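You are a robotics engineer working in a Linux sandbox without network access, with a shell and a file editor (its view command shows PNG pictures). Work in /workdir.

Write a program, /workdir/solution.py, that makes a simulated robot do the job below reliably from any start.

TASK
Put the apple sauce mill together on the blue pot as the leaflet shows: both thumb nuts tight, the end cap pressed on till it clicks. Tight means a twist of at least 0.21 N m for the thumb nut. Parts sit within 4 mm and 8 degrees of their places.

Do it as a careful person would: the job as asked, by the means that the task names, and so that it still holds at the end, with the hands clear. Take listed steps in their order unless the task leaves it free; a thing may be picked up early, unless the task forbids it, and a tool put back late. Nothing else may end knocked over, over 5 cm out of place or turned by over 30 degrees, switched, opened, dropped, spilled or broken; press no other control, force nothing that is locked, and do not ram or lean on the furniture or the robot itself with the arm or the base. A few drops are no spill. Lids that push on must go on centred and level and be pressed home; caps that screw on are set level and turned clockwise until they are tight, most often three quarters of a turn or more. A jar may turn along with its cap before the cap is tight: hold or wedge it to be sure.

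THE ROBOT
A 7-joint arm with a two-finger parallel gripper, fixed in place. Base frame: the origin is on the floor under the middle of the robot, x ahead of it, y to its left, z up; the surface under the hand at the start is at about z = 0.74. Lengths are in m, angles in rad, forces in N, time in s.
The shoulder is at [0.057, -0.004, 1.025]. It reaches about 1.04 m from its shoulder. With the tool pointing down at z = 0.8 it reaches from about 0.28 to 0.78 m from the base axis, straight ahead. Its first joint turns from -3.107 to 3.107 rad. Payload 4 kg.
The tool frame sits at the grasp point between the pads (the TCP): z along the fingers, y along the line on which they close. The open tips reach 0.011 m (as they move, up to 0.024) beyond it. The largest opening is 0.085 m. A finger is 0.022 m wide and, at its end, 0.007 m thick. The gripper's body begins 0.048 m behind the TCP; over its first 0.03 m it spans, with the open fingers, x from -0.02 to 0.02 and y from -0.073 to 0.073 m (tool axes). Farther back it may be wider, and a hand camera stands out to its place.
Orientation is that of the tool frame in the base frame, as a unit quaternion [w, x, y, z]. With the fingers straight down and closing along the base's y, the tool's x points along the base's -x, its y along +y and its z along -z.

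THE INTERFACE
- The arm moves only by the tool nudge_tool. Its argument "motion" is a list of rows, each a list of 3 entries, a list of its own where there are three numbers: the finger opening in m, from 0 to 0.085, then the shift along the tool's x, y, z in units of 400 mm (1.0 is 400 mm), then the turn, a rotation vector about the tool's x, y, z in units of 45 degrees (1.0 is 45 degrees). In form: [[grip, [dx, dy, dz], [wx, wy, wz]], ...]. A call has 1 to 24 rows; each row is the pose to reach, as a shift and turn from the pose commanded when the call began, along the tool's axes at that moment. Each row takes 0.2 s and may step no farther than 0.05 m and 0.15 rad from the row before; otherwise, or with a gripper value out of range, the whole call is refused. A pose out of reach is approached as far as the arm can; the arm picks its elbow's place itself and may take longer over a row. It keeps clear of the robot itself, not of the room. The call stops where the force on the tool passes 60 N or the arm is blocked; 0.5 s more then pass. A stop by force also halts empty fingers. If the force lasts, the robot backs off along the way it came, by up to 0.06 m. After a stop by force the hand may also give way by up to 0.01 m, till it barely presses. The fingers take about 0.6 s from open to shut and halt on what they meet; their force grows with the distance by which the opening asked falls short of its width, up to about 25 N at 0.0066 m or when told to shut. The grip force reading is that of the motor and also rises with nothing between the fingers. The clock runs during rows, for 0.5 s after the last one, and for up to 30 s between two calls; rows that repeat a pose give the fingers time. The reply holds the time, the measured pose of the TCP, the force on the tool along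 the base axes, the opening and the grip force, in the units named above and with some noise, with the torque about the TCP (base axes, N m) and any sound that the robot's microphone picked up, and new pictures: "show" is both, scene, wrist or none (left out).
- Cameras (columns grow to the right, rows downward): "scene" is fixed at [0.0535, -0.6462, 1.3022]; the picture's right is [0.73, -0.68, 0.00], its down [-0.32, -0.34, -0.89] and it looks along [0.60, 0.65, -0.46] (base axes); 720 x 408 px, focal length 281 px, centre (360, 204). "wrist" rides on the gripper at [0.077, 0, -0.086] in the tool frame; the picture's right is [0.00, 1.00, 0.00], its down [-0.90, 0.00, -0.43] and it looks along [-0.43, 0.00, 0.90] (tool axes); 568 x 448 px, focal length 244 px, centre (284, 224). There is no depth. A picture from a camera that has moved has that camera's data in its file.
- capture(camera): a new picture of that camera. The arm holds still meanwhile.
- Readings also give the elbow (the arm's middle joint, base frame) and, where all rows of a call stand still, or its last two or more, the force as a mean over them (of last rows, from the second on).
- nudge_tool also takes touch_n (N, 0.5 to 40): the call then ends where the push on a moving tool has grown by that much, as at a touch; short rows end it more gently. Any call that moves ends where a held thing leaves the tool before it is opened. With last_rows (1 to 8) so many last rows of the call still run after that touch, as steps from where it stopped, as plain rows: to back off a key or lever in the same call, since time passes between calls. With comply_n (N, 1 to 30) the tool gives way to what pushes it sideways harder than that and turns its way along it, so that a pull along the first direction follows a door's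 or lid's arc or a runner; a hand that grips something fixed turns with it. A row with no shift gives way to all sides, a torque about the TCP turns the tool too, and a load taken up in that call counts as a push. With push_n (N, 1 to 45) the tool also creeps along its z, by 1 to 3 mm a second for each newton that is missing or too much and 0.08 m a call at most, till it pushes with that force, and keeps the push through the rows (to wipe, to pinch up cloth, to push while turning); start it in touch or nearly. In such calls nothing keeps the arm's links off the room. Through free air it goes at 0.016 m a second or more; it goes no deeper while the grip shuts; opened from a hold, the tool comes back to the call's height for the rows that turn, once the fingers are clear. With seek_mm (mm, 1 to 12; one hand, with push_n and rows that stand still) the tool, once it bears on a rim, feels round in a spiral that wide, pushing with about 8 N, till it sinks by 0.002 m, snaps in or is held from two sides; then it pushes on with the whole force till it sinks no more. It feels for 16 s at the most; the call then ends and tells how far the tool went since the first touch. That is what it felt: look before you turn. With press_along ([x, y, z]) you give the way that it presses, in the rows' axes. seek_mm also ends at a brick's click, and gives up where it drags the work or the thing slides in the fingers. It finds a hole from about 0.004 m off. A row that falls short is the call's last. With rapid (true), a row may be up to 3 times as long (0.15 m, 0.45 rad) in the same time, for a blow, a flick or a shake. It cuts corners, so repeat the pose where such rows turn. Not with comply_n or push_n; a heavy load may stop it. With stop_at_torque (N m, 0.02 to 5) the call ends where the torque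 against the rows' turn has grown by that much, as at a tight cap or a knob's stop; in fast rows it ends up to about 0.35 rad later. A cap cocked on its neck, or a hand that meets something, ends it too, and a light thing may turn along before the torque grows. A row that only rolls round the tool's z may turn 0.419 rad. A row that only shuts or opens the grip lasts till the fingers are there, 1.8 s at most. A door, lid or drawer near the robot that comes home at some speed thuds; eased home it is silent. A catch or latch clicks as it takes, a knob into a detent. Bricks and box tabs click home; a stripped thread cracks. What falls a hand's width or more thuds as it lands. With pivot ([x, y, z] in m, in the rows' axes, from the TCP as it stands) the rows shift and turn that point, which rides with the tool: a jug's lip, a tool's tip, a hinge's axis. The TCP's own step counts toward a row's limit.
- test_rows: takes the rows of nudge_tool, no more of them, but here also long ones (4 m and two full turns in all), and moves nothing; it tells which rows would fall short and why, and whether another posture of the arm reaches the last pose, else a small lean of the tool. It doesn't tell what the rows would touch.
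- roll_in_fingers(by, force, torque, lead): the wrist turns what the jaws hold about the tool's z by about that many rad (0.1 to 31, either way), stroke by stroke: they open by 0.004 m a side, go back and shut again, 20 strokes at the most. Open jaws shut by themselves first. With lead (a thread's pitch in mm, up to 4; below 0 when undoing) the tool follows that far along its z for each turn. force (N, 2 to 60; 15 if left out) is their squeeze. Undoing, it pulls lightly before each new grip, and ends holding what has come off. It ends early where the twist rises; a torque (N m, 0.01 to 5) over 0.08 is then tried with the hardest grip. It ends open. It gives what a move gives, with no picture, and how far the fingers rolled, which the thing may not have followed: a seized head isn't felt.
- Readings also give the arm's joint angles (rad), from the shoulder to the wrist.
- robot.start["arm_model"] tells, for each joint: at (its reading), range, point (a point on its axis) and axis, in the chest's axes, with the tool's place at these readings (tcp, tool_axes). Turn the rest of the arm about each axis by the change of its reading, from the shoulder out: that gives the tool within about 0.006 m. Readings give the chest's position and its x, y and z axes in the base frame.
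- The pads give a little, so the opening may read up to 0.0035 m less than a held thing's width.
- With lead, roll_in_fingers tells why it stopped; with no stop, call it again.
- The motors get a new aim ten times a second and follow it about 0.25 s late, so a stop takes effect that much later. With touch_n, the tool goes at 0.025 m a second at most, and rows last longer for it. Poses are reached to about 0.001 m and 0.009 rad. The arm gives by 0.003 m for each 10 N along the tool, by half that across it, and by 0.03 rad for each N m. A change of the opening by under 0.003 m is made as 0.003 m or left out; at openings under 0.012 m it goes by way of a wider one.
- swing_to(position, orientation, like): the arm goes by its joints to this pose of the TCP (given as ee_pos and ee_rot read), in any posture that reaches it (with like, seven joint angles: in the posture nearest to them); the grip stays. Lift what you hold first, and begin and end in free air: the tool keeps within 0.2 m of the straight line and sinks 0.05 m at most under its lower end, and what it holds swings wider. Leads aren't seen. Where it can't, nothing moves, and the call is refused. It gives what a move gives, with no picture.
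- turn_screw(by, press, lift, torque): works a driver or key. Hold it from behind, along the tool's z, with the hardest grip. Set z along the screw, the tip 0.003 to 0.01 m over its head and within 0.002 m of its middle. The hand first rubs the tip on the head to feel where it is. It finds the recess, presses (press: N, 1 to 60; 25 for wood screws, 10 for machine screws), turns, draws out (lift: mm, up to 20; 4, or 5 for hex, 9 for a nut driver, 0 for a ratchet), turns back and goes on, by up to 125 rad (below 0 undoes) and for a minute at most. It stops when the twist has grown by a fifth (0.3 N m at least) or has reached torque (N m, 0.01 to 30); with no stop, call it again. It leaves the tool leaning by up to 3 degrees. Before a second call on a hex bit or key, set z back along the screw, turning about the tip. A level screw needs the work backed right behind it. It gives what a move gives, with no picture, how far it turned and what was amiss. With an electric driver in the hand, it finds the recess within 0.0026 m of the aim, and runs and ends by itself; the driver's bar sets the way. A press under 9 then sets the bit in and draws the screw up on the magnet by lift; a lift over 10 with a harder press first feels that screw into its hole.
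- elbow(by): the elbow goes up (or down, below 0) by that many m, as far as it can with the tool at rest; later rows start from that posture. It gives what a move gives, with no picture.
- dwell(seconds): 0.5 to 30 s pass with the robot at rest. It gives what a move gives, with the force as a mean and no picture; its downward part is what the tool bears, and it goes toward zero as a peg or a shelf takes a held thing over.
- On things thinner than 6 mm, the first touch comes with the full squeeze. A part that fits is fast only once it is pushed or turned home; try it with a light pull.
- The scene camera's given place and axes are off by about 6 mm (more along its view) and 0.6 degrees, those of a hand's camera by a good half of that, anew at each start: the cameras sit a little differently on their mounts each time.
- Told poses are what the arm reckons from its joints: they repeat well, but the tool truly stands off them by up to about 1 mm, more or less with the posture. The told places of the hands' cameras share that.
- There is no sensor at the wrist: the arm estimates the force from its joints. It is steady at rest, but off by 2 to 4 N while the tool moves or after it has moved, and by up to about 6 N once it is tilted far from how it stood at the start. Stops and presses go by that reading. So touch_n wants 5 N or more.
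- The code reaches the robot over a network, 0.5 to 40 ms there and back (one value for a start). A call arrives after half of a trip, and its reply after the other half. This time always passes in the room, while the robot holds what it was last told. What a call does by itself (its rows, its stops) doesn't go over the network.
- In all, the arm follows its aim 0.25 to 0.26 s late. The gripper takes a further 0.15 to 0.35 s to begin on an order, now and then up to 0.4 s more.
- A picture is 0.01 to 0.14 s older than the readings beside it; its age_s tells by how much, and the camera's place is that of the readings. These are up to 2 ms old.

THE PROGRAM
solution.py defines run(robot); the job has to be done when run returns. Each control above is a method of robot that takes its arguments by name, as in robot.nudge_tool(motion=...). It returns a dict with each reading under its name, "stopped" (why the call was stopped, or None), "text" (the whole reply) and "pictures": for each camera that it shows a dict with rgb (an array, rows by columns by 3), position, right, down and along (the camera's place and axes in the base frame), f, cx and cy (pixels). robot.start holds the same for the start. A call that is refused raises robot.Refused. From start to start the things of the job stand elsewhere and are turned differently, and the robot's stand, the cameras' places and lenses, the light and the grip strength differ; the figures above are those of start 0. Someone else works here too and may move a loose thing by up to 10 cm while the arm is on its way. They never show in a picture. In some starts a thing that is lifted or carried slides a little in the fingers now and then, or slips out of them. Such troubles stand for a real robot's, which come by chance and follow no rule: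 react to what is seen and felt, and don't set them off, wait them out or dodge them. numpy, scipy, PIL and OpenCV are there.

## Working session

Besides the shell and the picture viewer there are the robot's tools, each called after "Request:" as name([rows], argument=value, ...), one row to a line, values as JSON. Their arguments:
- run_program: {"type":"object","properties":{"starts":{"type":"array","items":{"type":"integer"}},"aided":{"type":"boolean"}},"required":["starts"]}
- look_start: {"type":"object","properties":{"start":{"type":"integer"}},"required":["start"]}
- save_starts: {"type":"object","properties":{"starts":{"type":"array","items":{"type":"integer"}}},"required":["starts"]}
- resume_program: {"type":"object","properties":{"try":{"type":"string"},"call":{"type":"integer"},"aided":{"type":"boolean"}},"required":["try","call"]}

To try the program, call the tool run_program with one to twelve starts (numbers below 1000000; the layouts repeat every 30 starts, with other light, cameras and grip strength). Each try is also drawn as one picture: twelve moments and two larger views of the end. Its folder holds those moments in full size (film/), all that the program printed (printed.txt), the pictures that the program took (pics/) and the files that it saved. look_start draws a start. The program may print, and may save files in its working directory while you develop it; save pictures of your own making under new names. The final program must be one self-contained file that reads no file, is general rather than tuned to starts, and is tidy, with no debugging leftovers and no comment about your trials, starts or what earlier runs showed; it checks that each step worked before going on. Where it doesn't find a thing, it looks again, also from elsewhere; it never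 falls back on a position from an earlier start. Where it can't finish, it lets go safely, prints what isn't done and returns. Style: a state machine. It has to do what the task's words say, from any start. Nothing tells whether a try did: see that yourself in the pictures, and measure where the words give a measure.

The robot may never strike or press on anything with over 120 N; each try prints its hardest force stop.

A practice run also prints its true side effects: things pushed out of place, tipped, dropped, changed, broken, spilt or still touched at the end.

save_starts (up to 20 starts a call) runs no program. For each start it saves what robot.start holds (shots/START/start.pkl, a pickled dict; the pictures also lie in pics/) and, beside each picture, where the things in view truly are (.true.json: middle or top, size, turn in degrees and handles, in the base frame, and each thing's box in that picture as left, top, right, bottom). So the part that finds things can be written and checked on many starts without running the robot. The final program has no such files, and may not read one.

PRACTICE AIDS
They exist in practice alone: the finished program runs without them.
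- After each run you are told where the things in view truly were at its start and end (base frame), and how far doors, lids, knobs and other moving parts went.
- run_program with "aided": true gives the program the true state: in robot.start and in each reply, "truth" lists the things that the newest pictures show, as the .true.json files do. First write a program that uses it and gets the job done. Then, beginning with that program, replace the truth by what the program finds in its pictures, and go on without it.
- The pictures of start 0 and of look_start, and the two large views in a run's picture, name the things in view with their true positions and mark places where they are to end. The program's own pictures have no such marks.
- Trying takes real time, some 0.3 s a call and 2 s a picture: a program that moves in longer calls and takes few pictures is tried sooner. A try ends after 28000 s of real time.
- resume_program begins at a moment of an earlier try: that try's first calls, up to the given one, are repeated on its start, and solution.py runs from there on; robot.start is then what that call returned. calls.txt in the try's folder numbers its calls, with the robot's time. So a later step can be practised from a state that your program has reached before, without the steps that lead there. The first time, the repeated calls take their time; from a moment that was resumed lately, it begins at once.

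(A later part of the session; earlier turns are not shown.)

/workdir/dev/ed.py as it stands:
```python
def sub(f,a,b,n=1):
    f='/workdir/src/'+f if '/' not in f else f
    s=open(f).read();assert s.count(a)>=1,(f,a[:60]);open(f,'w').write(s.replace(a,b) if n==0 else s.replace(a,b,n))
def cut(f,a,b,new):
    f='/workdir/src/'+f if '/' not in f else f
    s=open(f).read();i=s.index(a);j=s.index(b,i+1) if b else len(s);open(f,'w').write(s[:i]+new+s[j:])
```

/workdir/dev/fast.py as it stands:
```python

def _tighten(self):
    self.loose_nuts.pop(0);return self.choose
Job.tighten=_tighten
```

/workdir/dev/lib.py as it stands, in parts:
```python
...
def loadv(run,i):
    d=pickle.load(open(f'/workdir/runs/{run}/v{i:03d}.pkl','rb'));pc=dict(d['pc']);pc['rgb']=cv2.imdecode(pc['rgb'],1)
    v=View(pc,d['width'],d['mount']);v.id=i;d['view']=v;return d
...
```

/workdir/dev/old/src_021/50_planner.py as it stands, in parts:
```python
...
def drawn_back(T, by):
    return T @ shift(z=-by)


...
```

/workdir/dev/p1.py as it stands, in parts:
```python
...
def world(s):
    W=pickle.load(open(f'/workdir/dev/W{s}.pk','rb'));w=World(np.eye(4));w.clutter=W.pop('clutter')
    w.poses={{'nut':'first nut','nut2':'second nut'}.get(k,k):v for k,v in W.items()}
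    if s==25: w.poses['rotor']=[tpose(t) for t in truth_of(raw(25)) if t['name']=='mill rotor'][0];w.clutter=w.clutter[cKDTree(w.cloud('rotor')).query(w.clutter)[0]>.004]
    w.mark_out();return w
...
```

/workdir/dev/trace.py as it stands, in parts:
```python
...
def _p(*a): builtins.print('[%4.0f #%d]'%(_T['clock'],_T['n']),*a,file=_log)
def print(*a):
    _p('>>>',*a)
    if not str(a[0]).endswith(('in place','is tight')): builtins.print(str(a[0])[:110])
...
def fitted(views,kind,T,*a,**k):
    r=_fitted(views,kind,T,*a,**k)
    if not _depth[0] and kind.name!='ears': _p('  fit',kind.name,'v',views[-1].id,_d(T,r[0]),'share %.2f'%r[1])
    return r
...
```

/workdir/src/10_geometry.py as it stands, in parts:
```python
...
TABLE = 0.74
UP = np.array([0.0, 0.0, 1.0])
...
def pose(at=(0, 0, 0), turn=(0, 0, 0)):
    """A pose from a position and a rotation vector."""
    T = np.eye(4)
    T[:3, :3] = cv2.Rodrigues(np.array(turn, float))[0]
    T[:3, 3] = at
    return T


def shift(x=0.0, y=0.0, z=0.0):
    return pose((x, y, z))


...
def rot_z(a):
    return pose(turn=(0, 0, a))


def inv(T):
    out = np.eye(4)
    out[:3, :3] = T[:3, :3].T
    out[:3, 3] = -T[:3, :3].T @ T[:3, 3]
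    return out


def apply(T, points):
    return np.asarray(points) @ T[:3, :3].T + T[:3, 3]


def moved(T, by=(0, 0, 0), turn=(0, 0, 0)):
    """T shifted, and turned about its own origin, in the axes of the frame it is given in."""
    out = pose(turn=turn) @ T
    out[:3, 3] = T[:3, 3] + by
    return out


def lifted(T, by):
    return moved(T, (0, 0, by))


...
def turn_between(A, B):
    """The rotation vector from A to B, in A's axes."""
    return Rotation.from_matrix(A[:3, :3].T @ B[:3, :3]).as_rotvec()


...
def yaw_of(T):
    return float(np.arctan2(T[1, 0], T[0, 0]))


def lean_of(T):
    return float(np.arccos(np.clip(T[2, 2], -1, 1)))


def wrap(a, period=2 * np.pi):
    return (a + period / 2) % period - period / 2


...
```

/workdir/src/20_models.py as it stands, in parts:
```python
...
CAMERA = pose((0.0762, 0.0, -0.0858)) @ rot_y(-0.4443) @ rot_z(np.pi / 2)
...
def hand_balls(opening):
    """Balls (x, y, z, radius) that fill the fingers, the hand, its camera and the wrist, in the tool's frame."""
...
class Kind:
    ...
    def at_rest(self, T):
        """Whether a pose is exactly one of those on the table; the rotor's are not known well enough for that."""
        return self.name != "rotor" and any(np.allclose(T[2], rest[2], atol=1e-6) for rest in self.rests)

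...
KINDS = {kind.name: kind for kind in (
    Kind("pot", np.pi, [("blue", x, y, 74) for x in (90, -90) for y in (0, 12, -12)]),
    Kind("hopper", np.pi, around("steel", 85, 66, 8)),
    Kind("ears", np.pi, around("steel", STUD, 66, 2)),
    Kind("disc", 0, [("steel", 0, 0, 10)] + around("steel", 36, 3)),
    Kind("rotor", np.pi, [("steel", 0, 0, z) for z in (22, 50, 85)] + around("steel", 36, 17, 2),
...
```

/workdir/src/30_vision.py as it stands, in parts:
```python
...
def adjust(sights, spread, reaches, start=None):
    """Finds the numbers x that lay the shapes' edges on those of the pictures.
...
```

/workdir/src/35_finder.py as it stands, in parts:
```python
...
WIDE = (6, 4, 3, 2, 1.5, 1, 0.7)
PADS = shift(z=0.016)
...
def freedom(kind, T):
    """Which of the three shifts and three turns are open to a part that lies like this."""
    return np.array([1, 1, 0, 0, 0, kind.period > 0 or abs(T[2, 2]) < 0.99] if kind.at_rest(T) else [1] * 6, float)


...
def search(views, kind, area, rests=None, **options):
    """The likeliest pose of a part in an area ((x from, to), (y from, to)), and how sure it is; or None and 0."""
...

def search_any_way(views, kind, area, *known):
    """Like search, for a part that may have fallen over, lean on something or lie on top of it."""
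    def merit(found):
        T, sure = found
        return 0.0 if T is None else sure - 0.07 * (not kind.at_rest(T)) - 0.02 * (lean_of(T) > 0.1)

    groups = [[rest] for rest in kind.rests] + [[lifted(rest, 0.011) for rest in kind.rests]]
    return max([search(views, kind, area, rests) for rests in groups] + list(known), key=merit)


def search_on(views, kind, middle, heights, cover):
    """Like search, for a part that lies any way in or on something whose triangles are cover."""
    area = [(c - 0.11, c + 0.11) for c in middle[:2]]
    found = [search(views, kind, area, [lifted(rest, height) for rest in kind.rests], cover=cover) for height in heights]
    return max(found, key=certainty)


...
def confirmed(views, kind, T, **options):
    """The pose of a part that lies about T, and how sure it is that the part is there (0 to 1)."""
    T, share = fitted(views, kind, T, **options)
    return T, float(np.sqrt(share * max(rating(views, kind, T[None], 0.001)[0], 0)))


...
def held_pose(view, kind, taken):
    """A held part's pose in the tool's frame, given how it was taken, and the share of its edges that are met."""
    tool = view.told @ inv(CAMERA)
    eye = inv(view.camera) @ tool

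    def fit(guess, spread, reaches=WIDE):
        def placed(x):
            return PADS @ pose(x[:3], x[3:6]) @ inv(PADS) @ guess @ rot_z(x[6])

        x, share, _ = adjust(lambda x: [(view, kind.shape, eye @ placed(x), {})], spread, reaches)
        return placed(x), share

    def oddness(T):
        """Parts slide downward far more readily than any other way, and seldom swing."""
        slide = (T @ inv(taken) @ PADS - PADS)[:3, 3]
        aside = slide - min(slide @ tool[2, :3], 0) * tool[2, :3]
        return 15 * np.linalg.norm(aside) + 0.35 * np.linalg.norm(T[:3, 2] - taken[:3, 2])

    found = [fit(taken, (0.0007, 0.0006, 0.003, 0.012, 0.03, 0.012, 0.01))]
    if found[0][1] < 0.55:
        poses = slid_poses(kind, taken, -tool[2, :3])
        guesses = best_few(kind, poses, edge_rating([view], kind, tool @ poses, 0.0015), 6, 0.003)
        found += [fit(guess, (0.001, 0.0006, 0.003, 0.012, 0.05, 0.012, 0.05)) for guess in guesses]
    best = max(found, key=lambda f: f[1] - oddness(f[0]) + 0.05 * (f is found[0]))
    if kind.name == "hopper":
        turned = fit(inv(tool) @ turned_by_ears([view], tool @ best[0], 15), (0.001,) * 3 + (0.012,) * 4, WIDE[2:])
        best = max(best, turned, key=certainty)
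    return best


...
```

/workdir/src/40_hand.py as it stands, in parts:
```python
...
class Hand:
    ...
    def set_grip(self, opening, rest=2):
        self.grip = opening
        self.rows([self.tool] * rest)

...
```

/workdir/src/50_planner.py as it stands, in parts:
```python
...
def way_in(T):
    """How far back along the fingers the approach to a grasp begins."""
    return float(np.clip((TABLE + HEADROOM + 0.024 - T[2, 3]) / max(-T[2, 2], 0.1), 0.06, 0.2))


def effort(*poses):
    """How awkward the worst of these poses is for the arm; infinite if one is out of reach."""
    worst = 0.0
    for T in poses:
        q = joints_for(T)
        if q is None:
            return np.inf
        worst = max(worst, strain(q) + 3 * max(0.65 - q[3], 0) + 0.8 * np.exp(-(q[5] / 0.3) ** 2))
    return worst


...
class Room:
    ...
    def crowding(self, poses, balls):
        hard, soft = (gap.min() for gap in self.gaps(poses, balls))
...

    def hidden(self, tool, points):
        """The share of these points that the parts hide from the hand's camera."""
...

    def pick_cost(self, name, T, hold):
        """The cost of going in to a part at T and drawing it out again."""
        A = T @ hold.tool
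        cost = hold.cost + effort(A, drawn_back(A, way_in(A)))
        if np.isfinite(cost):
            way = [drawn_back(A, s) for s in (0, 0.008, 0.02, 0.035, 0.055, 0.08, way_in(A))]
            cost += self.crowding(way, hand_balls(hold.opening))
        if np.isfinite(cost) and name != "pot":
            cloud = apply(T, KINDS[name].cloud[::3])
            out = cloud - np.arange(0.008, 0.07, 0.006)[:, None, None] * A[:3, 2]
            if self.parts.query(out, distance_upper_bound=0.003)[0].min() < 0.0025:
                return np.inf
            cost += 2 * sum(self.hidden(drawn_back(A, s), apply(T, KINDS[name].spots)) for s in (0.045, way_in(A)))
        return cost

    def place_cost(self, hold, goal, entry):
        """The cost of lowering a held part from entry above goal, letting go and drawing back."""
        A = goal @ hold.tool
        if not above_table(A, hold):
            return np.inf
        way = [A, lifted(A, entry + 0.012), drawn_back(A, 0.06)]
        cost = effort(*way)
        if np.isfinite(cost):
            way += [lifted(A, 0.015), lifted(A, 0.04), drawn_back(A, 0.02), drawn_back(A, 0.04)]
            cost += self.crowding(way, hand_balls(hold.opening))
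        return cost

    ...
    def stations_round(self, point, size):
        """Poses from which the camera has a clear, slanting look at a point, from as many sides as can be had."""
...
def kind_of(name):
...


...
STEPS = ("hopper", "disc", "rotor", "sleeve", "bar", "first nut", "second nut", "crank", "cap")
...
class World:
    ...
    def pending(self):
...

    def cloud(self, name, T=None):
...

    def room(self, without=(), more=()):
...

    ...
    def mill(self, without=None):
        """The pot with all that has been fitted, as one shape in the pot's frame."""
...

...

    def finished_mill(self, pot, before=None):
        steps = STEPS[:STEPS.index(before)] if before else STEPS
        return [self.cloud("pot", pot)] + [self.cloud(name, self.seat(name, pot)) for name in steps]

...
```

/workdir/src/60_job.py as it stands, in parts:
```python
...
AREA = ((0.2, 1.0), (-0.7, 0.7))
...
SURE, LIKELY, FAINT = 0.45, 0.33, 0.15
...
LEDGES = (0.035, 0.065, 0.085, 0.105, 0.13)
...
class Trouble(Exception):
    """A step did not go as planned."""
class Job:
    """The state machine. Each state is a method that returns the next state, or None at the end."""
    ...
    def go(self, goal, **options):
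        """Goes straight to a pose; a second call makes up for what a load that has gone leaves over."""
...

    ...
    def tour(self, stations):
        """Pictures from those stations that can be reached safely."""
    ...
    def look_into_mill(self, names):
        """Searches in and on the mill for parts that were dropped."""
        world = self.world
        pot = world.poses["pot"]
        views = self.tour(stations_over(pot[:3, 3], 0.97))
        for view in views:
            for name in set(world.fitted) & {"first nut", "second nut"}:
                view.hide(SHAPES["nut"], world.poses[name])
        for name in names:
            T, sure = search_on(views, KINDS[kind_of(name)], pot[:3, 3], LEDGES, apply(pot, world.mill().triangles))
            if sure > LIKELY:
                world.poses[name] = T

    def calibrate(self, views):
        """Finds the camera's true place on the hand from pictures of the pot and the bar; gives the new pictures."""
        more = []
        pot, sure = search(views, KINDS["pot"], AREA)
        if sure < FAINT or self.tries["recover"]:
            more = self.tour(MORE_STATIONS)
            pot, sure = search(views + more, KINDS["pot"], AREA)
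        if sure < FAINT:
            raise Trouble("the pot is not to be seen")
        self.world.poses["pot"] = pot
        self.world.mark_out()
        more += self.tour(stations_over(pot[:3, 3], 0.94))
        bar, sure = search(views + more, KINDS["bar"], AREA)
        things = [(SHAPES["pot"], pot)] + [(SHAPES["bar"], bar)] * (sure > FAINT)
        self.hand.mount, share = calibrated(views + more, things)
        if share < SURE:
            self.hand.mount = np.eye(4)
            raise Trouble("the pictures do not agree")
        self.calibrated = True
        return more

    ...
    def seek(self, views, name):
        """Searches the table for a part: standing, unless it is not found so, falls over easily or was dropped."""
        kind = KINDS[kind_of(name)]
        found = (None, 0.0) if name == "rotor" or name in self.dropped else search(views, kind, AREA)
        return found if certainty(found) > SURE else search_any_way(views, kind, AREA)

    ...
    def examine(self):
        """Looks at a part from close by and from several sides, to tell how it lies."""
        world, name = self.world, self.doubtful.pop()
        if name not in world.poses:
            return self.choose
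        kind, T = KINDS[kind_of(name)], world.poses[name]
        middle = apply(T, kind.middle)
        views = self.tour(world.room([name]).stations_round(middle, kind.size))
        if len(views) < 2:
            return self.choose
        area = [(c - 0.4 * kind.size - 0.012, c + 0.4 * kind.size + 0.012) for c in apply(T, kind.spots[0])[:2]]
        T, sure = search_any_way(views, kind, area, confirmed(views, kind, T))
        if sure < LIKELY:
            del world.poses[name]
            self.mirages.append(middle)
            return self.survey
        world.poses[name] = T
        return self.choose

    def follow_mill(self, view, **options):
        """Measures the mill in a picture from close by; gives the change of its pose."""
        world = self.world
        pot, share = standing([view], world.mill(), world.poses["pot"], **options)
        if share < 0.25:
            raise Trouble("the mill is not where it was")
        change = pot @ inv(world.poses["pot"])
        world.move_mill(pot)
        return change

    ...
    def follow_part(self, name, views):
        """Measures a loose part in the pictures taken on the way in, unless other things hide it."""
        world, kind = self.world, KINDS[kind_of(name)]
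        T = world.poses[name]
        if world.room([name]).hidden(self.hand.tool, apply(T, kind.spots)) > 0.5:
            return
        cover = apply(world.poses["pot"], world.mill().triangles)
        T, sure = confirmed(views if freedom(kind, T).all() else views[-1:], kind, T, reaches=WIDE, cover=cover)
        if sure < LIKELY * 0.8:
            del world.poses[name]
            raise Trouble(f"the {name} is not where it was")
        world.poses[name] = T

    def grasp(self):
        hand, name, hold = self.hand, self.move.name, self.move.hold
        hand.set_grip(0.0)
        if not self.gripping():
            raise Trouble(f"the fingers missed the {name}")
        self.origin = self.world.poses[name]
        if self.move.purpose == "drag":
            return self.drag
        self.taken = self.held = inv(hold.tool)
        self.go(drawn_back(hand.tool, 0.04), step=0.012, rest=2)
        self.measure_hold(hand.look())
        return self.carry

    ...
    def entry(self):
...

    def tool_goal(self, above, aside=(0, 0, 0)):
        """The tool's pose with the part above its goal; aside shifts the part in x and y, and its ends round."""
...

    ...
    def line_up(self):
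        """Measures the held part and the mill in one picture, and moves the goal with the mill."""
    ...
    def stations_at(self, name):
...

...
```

View /workdir/pics/a.png

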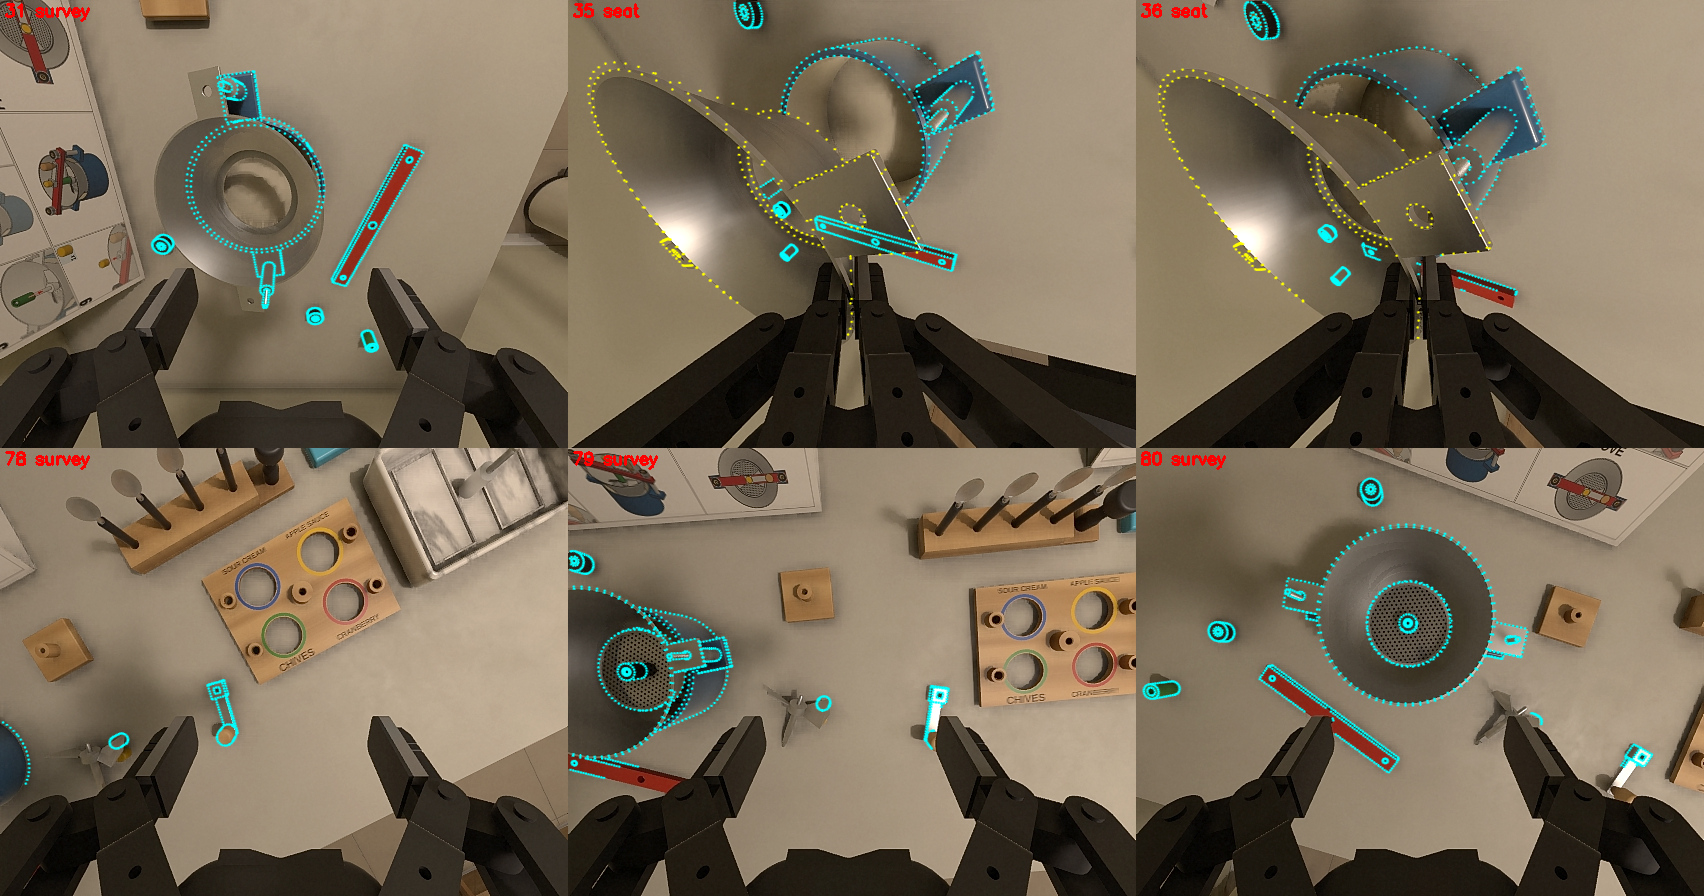

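```bash
cd /workdir && export OMP_NUM_THREADS=1 && cat > /tmp/e.py <<'EOF'
exec(open('/workdir/dev/ed.py').read())
J='60_job.py';F='35_finder.py'
cut(F,'def search_any_way','def search_on','''def search_any_way(views, kind, area, far=np.inf, known=()):
    """Like search, for a part that may have fallen over, or, nearer than far, lean on something or lie on top of it."""
    def merit(found):
        T, sure = found
        return 0.0 if T is None else sure - 0.07 * (not kind.at_rest(T)) - 0.02 * (lean_of(T) > 0.1)

    found = [search(views, kind, area, [rest]) for rest in kind.rests]
    found.append(search(views, kind, (np.minimum(area[0], far), area[1]), [lifted(rest, 0.011) for rest in kind.rests]))
    return max([*found, *known], key=merit)


''')
sub(J,'else search_any_way(views, kind, AREA)','else search_any_way(views, kind, AREA, self.world.fence[0])')
cut(J,'''        if len(views) < 2:
            return self.choose
        area''','''    def follow_mill''','''        if len(views) > 1:
            area = [(c - 0.4 * kind.size - 0.012, c + 0.4 * kind.size + 0.012) for c in apply(T, kind.spots[0])[:2]]
            world.poses[name], sure = search_any_way(views, kind, area, known=[confirmed(views, kind, T)])
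        if sure < LIKELY if len(views) > 1 else middle[0] > world.fence[0]:
            self.dismiss(name, T)
        return self.choose

    def dismiss(self, name, T):
        """Forgets where a part was thought to be, and leaves that place out of the next searches."""
        del self.world.poses[name]
        self.mirages.append(apply(T, KINDS[kind_of(name)].middle))
        self.surveyed = False

''')
sub(J,'''        middle = apply(T, kind.middle)
        views = self.tour(world.room([name]).stations_round(middle, kind.size))
''','''        views = self.tour(self.stations_at(name))
''')
sub(J,'''        if sure < LIKELY if len(views) > 1 else middle[0] > world.fence[0]:
            self.dismiss(name, T)
''','''            real = sure > LIKELY
        else:
            real = T[0, 3] < world.fence[0]
        if not real:
            self.dismiss(name, T)
''')
sub(J,'''        T, sure = confirmed(views if freedom(kind, T).all() else views[-1:], kind, T, reaches=WIDE, cover=cover)
        if sure < LIKELY * 0.8:
            del world.poses[name]
            raise Trouble(f"the {name} is not where it was")
        world.poses[name] = T
''','''        world.poses[name], sure = confirmed(views if freedom(kind, T).all() else views[-1:], kind, T, reaches=WIDE, cover=cover)
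        if sure < LIKELY * 0.8:
            self.dismiss(name, T)
            raise Trouble(f"the {name} is not where it was")
''')
EOF
python /tmp/e.py; cat > dev/h1.py <<'EOF'
exec(open('/workdir/dev/lib.py').read())
def _d(A,B): return np.r_[(B-A)[:3,3]*1e3,np.degrees(A[:3,:3]@turn_between(A,B))].round(1)
def fit(view,kind,guess,spread,reaches=WIDE):
    tool=view.told@inv(CAMERA);eye=inv(view.camera)@tool
    def placed(x): return PADS@pose(x[:3],x[3:6])@inv(PADS)@guess@rot_z(x[6])
    x,share,_=adjust(lambda x:[(view,kind.shape,eye@placed(x),{})],spread,reaches);return placed(x),share
for run,ids in (('026_start4',[20,21,34,35,36,37,48,58,59]),('026_start11',range(20,32)),('024_start20',range(12,40))):
  for i in ids:
    d=loadv(run,i)
    if d['held'] is None or d['move'][0]!='hopper': continue
    v=d['view'];k=KINDS['hopper'];tk=inv(d['move'][1][0])
    sh=lambda r:'%s %.2f'%(_d(np.eye(4),shift(z=-.016)@r[0]@inv(tk)@shift(z=.016)),r[1])
    a=held_pose(v,k,tk);b=fit(v,k,a[0],(.002,.002,.003,.03,.05,.05,.03),(12,8)+WIDE);c=fit(v,k,tk,(.002,.002,.003,.03,.05,.05,.03),(12,8)+WIDE)
    print(run,i,sh(a),'|',sh(b),'|',sh(c))
EOF
python dev/h1.py
```

```text
026_start4 20 [-1.1  1.   1.2 -1.2  0.1  0.9] 0.69 | [-1.1  1.   1.2 -1.2  0.1  0.9] 0.69 | [-1.1  1.   1.2 -1.2  0.1  0.9] 0.69
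026_start4 21 [-4.   0.9  2.5 -1.1 -0.1  2.6] 0.69 | [-4.   0.9  2.5 -1.1 -0.1  2.6] 0.69 | [-4.   0.9  2.5 -1.1 -0.1  2.6] 0.69
026_start4 34 [ 0.   0.2  0.  -0.9  0.4 -2.5] 0.51 | [-0.2  1.4 -0.3 -1.1  0.3 -4. ] 0.69 | [-0.2  1.4 -0.3 -1.1  0.3 -4. ] 0.69
026_start4 35 [ 0.1  1.4 -0.6 -1.2  0.1 -4.1] 0.68 | [ 0.   1.4 -0.5 -1.2  0.2 -4. ] 0.68 | [ 0.   1.4 -0.5 -1.2  0.1 -4.1] 0.68
026_start4 36 [-0.   0.2  0.8 -0.7  0.5 -2.3] 0.49 | [-0.1  1.4 -0.4 -1.1  0.2 -3.9] 0.68 | [-0.1  1.4 -0.4 -1.1  0.2 -3.9] 0.68
026_start4 37 [-0.2  0.1  1.1 -0.6  0.4 -2.3] 0.50 | [-0.2  1.4 -0.4 -1.1  0.1 -4. ] 0.67 | [-0.2  1.4 -0.4 -1.1  0.1 -4. ] 0.67
026_start4 48 [ 0.1  0.   0.4 -0.9  0.2 -2.3] 0.50 | [-0.1  1.4 -0.3 -1.1 -0.1 -3.9] 0.66 | [-0.1  1.4 -0.3 -1.1 -0.1 -3.9] 0.66
026_start4 58 [ 0.3  1.  -0.5 -1.1 -0.2 -0. ] 0.69 | [ 0.3  1.  -0.5 -1.1 -0.2 -0. ] 0.69 | [ 0.3  1.  -0.5 -1.1 -0.2 -0. ] 0.69
026_start4 59 [ 0.3  1.  -0.7 -1.2 -0.2 -0.1] 0.65 | [ 0.3  1.  -0.7 -1.2 -0.2 -0.1] 0.65 | [ 0.3  1.  -0.7 -1.2 -0.2 -0.1] 0.65
026_start11 21 [-0.6  0.8  1.2 -1.7  0.2  1.1] 0.61 | [-0.6  0.8  1.1 -1.7  0.2  1.1] 0.61 | [-0.6  0.8  1.1 -1.7  0.2  1.1] 0.61
026_start11 22 [-0.8  0.7  1.4 -1.7  0.1  1.3] 0.61 | [-0.8  0.7  1.4 -1.7  0.1  1.3] 0.61 | [-0.8  0.7  1.4 -1.7  0.1  1.3] 0.61
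026_start11 23 [-0.7  0.7  1.3 -1.8  0.1  1.3] 0.62 | [-0.7  0.7  1.3 -1.8  0.1  1.3] 0.62 | [-0.7  0.7  1.3 -1.8  0.1  1.3] 0.62
026_start11 24 [-0.7  0.7  1.3 -1.8  0.3  1.4] 0.66 | [-0.7  0.8  1.3 -1.8  0.3  1.4] 0.66 | [-0.7  0.8  1.3 -1.8  0.3  1.4] 0.66
024_start20 15 [-0.1 -1.5  0.   1.1 -0.1 -0.4] 0.52 | [-0.1 -1.6 -0.1  1.1 -0.1 -0.3] 0.52 | [-0.1 -1.6 -0.1  1.1 -0.1 -0.3] 0.52
024_start20 16 [-4.2 -1.1  6.1  0.7 -0.5 -2.5] 0.59 | [-4.2 -1.2  6.   0.7 -0.5 -2.5] 0.59 | [-4.2 -1.2  5.9  0.7 -0.5 -2.4] 0.59
024_start20 17 [-4.3 -1.1  6.3  0.7 -0.5 -2.5] 0.56 | [-4.3 -1.1  6.3  0.7 -0.5 -2.5] 0.56 | [-4.2 -1.1  6.2  0.7 -0.5 -2.5] 0.56
024_start20 18 [-4.3 -1.   6.2  0.7 -0.4 -2.6] 0.56 | [-4.2 -1.1  6.2  0.7 -0.4 -2.5] 0.56 | [-4.2 -1.1  6.1  0.7 -0.4 -2.5] 0.56
024_start20 19 [-4.3 -1.1  6.2  0.6 -0.3 -2.6] 0.56 | [-4.2 -1.1  6.1  0.7 -0.3 -2.5] 0.57 | [-4.2 -1.1  5.9  0.7 -0.3 -2.5] 0.57
024_start20 20 [-4.3 -1.1  6.3  0.6  0.  -2.6] 0.57 | [-4.2 -1.1  6.2  0.6  0.  -2.5] 0.57 | [-4.2 -1.1  6.1  0.6  0.  -2.5] 0.57
024_start20 21 [-4.4 -1.1  6.4  0.6  0.3 -2.6] 0.57 | [-4.4 -1.1  6.3  0.6  0.3 -2.6] 0.57 | [-4.3 -1.1  6.2  0.7  0.2 -2.6] 0.57
024_start20 22 [-4.2 -1.1  6.2  0.6  0.3 -2.6] 0.56 | [-4.2 -1.1  6.2  0.6  0.3 -2.6] 0.56 | [-4.2 -1.1  6.2  0.6  0.3 -2.5] 0.57
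024_start20 23 [-4.2 -1.1  6.3  0.7  0.5 -2.5] 0.57 | [-4.2 -1.1  6.2  0.7  0.5 -2.5] 0.57 | [-4.2 -1.1  6.2  0.7  0.5 -2.5] 0.57
024_start20 24 [-4.3 -1.1  6.3  0.6  0.8 -2.5] 0.56 | [-4.3 -1.1  6.2  0.6  0.8 -2.5] 0.57 | [-4.2 -1.1  6.2  0.6  0.8 -2.5] 0.57Traceback (most recent call last):
  File "/workdir/dev/h1.py", line 9, in <module>
    d=loadv(run,i)
  File "<string>", line 3, in loadv
FileNotFoundError: [Errno 2] No such file or directory: '/workdir/runs/024_start20/v025.pkl'
```

```bash
cd /workdir && export OMP_NUM_THREADS=1 && cat > /tmp/e.py <<'EOF'
exec(open('/workdir/dev/ed.py').read())
J='60_job.py';F='35_finder.py';P='50_planner.py'
sub(F,'''    found = [fit(taken, (0.0007, 0.0006, 0.003, 0.012, 0.03, 0.012, 0.01))]
    if found[0][1] < 0.55:''','''    found = [fit(taken, (0.0007, 0.0006, 0.003, 0.012, 0.03, 0.012, 0.01)),
             fit(taken, (0.002, 0.002, 0.003, 0.03, 0.05, 0.05, 0.03), (12, 8) + WIDE)]
    if found[0][1] < 0.55:''')
sub(P,'''def effort(*poses):''','''def way_out(T, A):
    """The way in which the tool at A takes a part from T: straight up off the mill, else back along the fingers."""
    return UP if T[2, 3] > TABLE + 0.05 else -A[:3, 2]


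def effort(*poses):''')
cut(P,'''        A = T @ hold.tool
        cost = hold.cost + effort(A, drawn_back(A, way_in(A)))''','''    def place_cost''','''        A = T @ hold.tool
        out = way_out(T, A)
        cost = hold.cost + effort(A, drawn_back(A, way_in(A)), moved(A, 0.04 * out))
        if np.isfinite(cost):
            way = [drawn_back(A, s) for s in (0, 0.008, 0.02, 0.035, 0.055, 0.08, way_in(A))]
            cost += self.crowding(way + [moved(A, s * out) for s in (0.015, 0.04)], hand_balls(hold.opening))
        if np.isfinite(cost) and name != "pot":
            swept = apply(T, KINDS[name].cloud[::3]) + np.arange(0.008, 0.07, 0.006)[:, None, None] * out
            if self.parts.query(swept, distance_upper_bound=0.003)[0].min() < 0.0025:
                cost += 5 if out is UP else np.inf
            cost += 2 * sum(self.hidden(drawn_back(A, s), apply(T, KINDS[name].spots)) for s in (0.045, way_in(A)))
        return cost

''')
sub(J,'''        self.go(drawn_back(hand.tool, 0.04), step=0.012, rest=2)
        self.measure_hold''','''        self.go(moved(hand.tool, 0.04 * way_out(self.origin, hand.tool)), step=0.012, rest=2)
        self.measure_hold''')
sub(P,'''    def finished_mill(self''','''    def sits_right(self, name):
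        """Whether a part lies as it would in its seat."""
        T, seat = self.poses[name], self.seat(name)
        turn = wrap(yaw_of(T) - yaw_of(seat), np.pi) if KINDS[kind_of(name)].period else 0
        return np.all(np.abs((T - seat)[:3, 3]) < (0.002, 0.002, 0.004)) and lean_of(T) < 0.07 and abs(turn) < 0.1

    def finished_mill(self''')
cut(J,'''        for name in names:
            T, sure = search_on''','''    def calibrate(self''','''        cover = apply(pot, world.mill().triangles)
        for name in names:
            kind = KINDS[kind_of(name)]
            seats = [confirmed(views, kind, world.seat(name) @ rot_z(a), cover=cover) for a in (0, np.pi)]
            T, sure = max(*seats, search_on(views, kind, pot[:3, 3], LEDGES, cover), key=certainty)
            if sure > LIKELY:
                world.poses[name] = T
                if name == world.pending()[0] and world.sits_right(name):
                    self.count_as_fitted(name)

''')
sub(J,'''        world.poses[name] = T
        world.fitted.append(name)
        print(f"the {name} is in place")
        if kind_of(name) == "nut":
            self.loose_nuts.append(name)
        self.cap_loose = name == "cap"
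        return self.choose
''','''        world.poses[name] = T
        self.count_as_fitted(name)
        return self.choose

    def count_as_fitted(self, name):
        self.world.fitted.append(name)
        print(f"the {name} is in place")
        if kind_of(name) == "nut":
            self.loose_nuts.append(name)
        self.cap_loose = name == "cap"
''')
sub(J,'''            del world.poses[name]
            raise Trouble(f"the {name} is not in its seat")''','''            del world.poses[name]
            self.dropped.add(name)
            raise Trouble(f"the {name} is not in its seat")''')
EOF
python /tmp/e.py; cat > dev/drop.py <<'EOF'

# ================= dev: forced drops over the mill
_S=int(os.getcwd().split('start')[-1]) if 'start' in os.getcwd() else 0
_rnd=np.random.default_rng(_S);_todo=set(_rnd.choice(STEPS,3,replace=False)) if not globals().get('_DROPS') else set(_DROPS[_S%len(_DROPS)])
_seat=Job.seat
def seat(self):
    n=self.move.name
    if n in _todo:
        _todo.discard(n);r=_rnd.choice([0,0,.02,.05]);a=_rnd.uniform(0,6.3)
        if r==0:
            self.line_up();self.go(self.tool_goal(self.entry()+_rnd.uniform(0,.02)),step=.012,rest=2)
        else: self.go(moved(self.hand.tool,(r*np.cos(a),r*np.sin(a),0)),step=.012,rest=2)
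        _p('FORCED DROP',n,r)
        self.hand.set_grip(self.hand.width+.02);self.hand.set_grip(0.0)
        raise Trouble('forced drop of the '+n)
    return _seat(self)
Job.seat=seat
EOF
dev/build.sh dev/trace.py dev/fast.py dev/drop.py
```

```text
2117 solution.py
```

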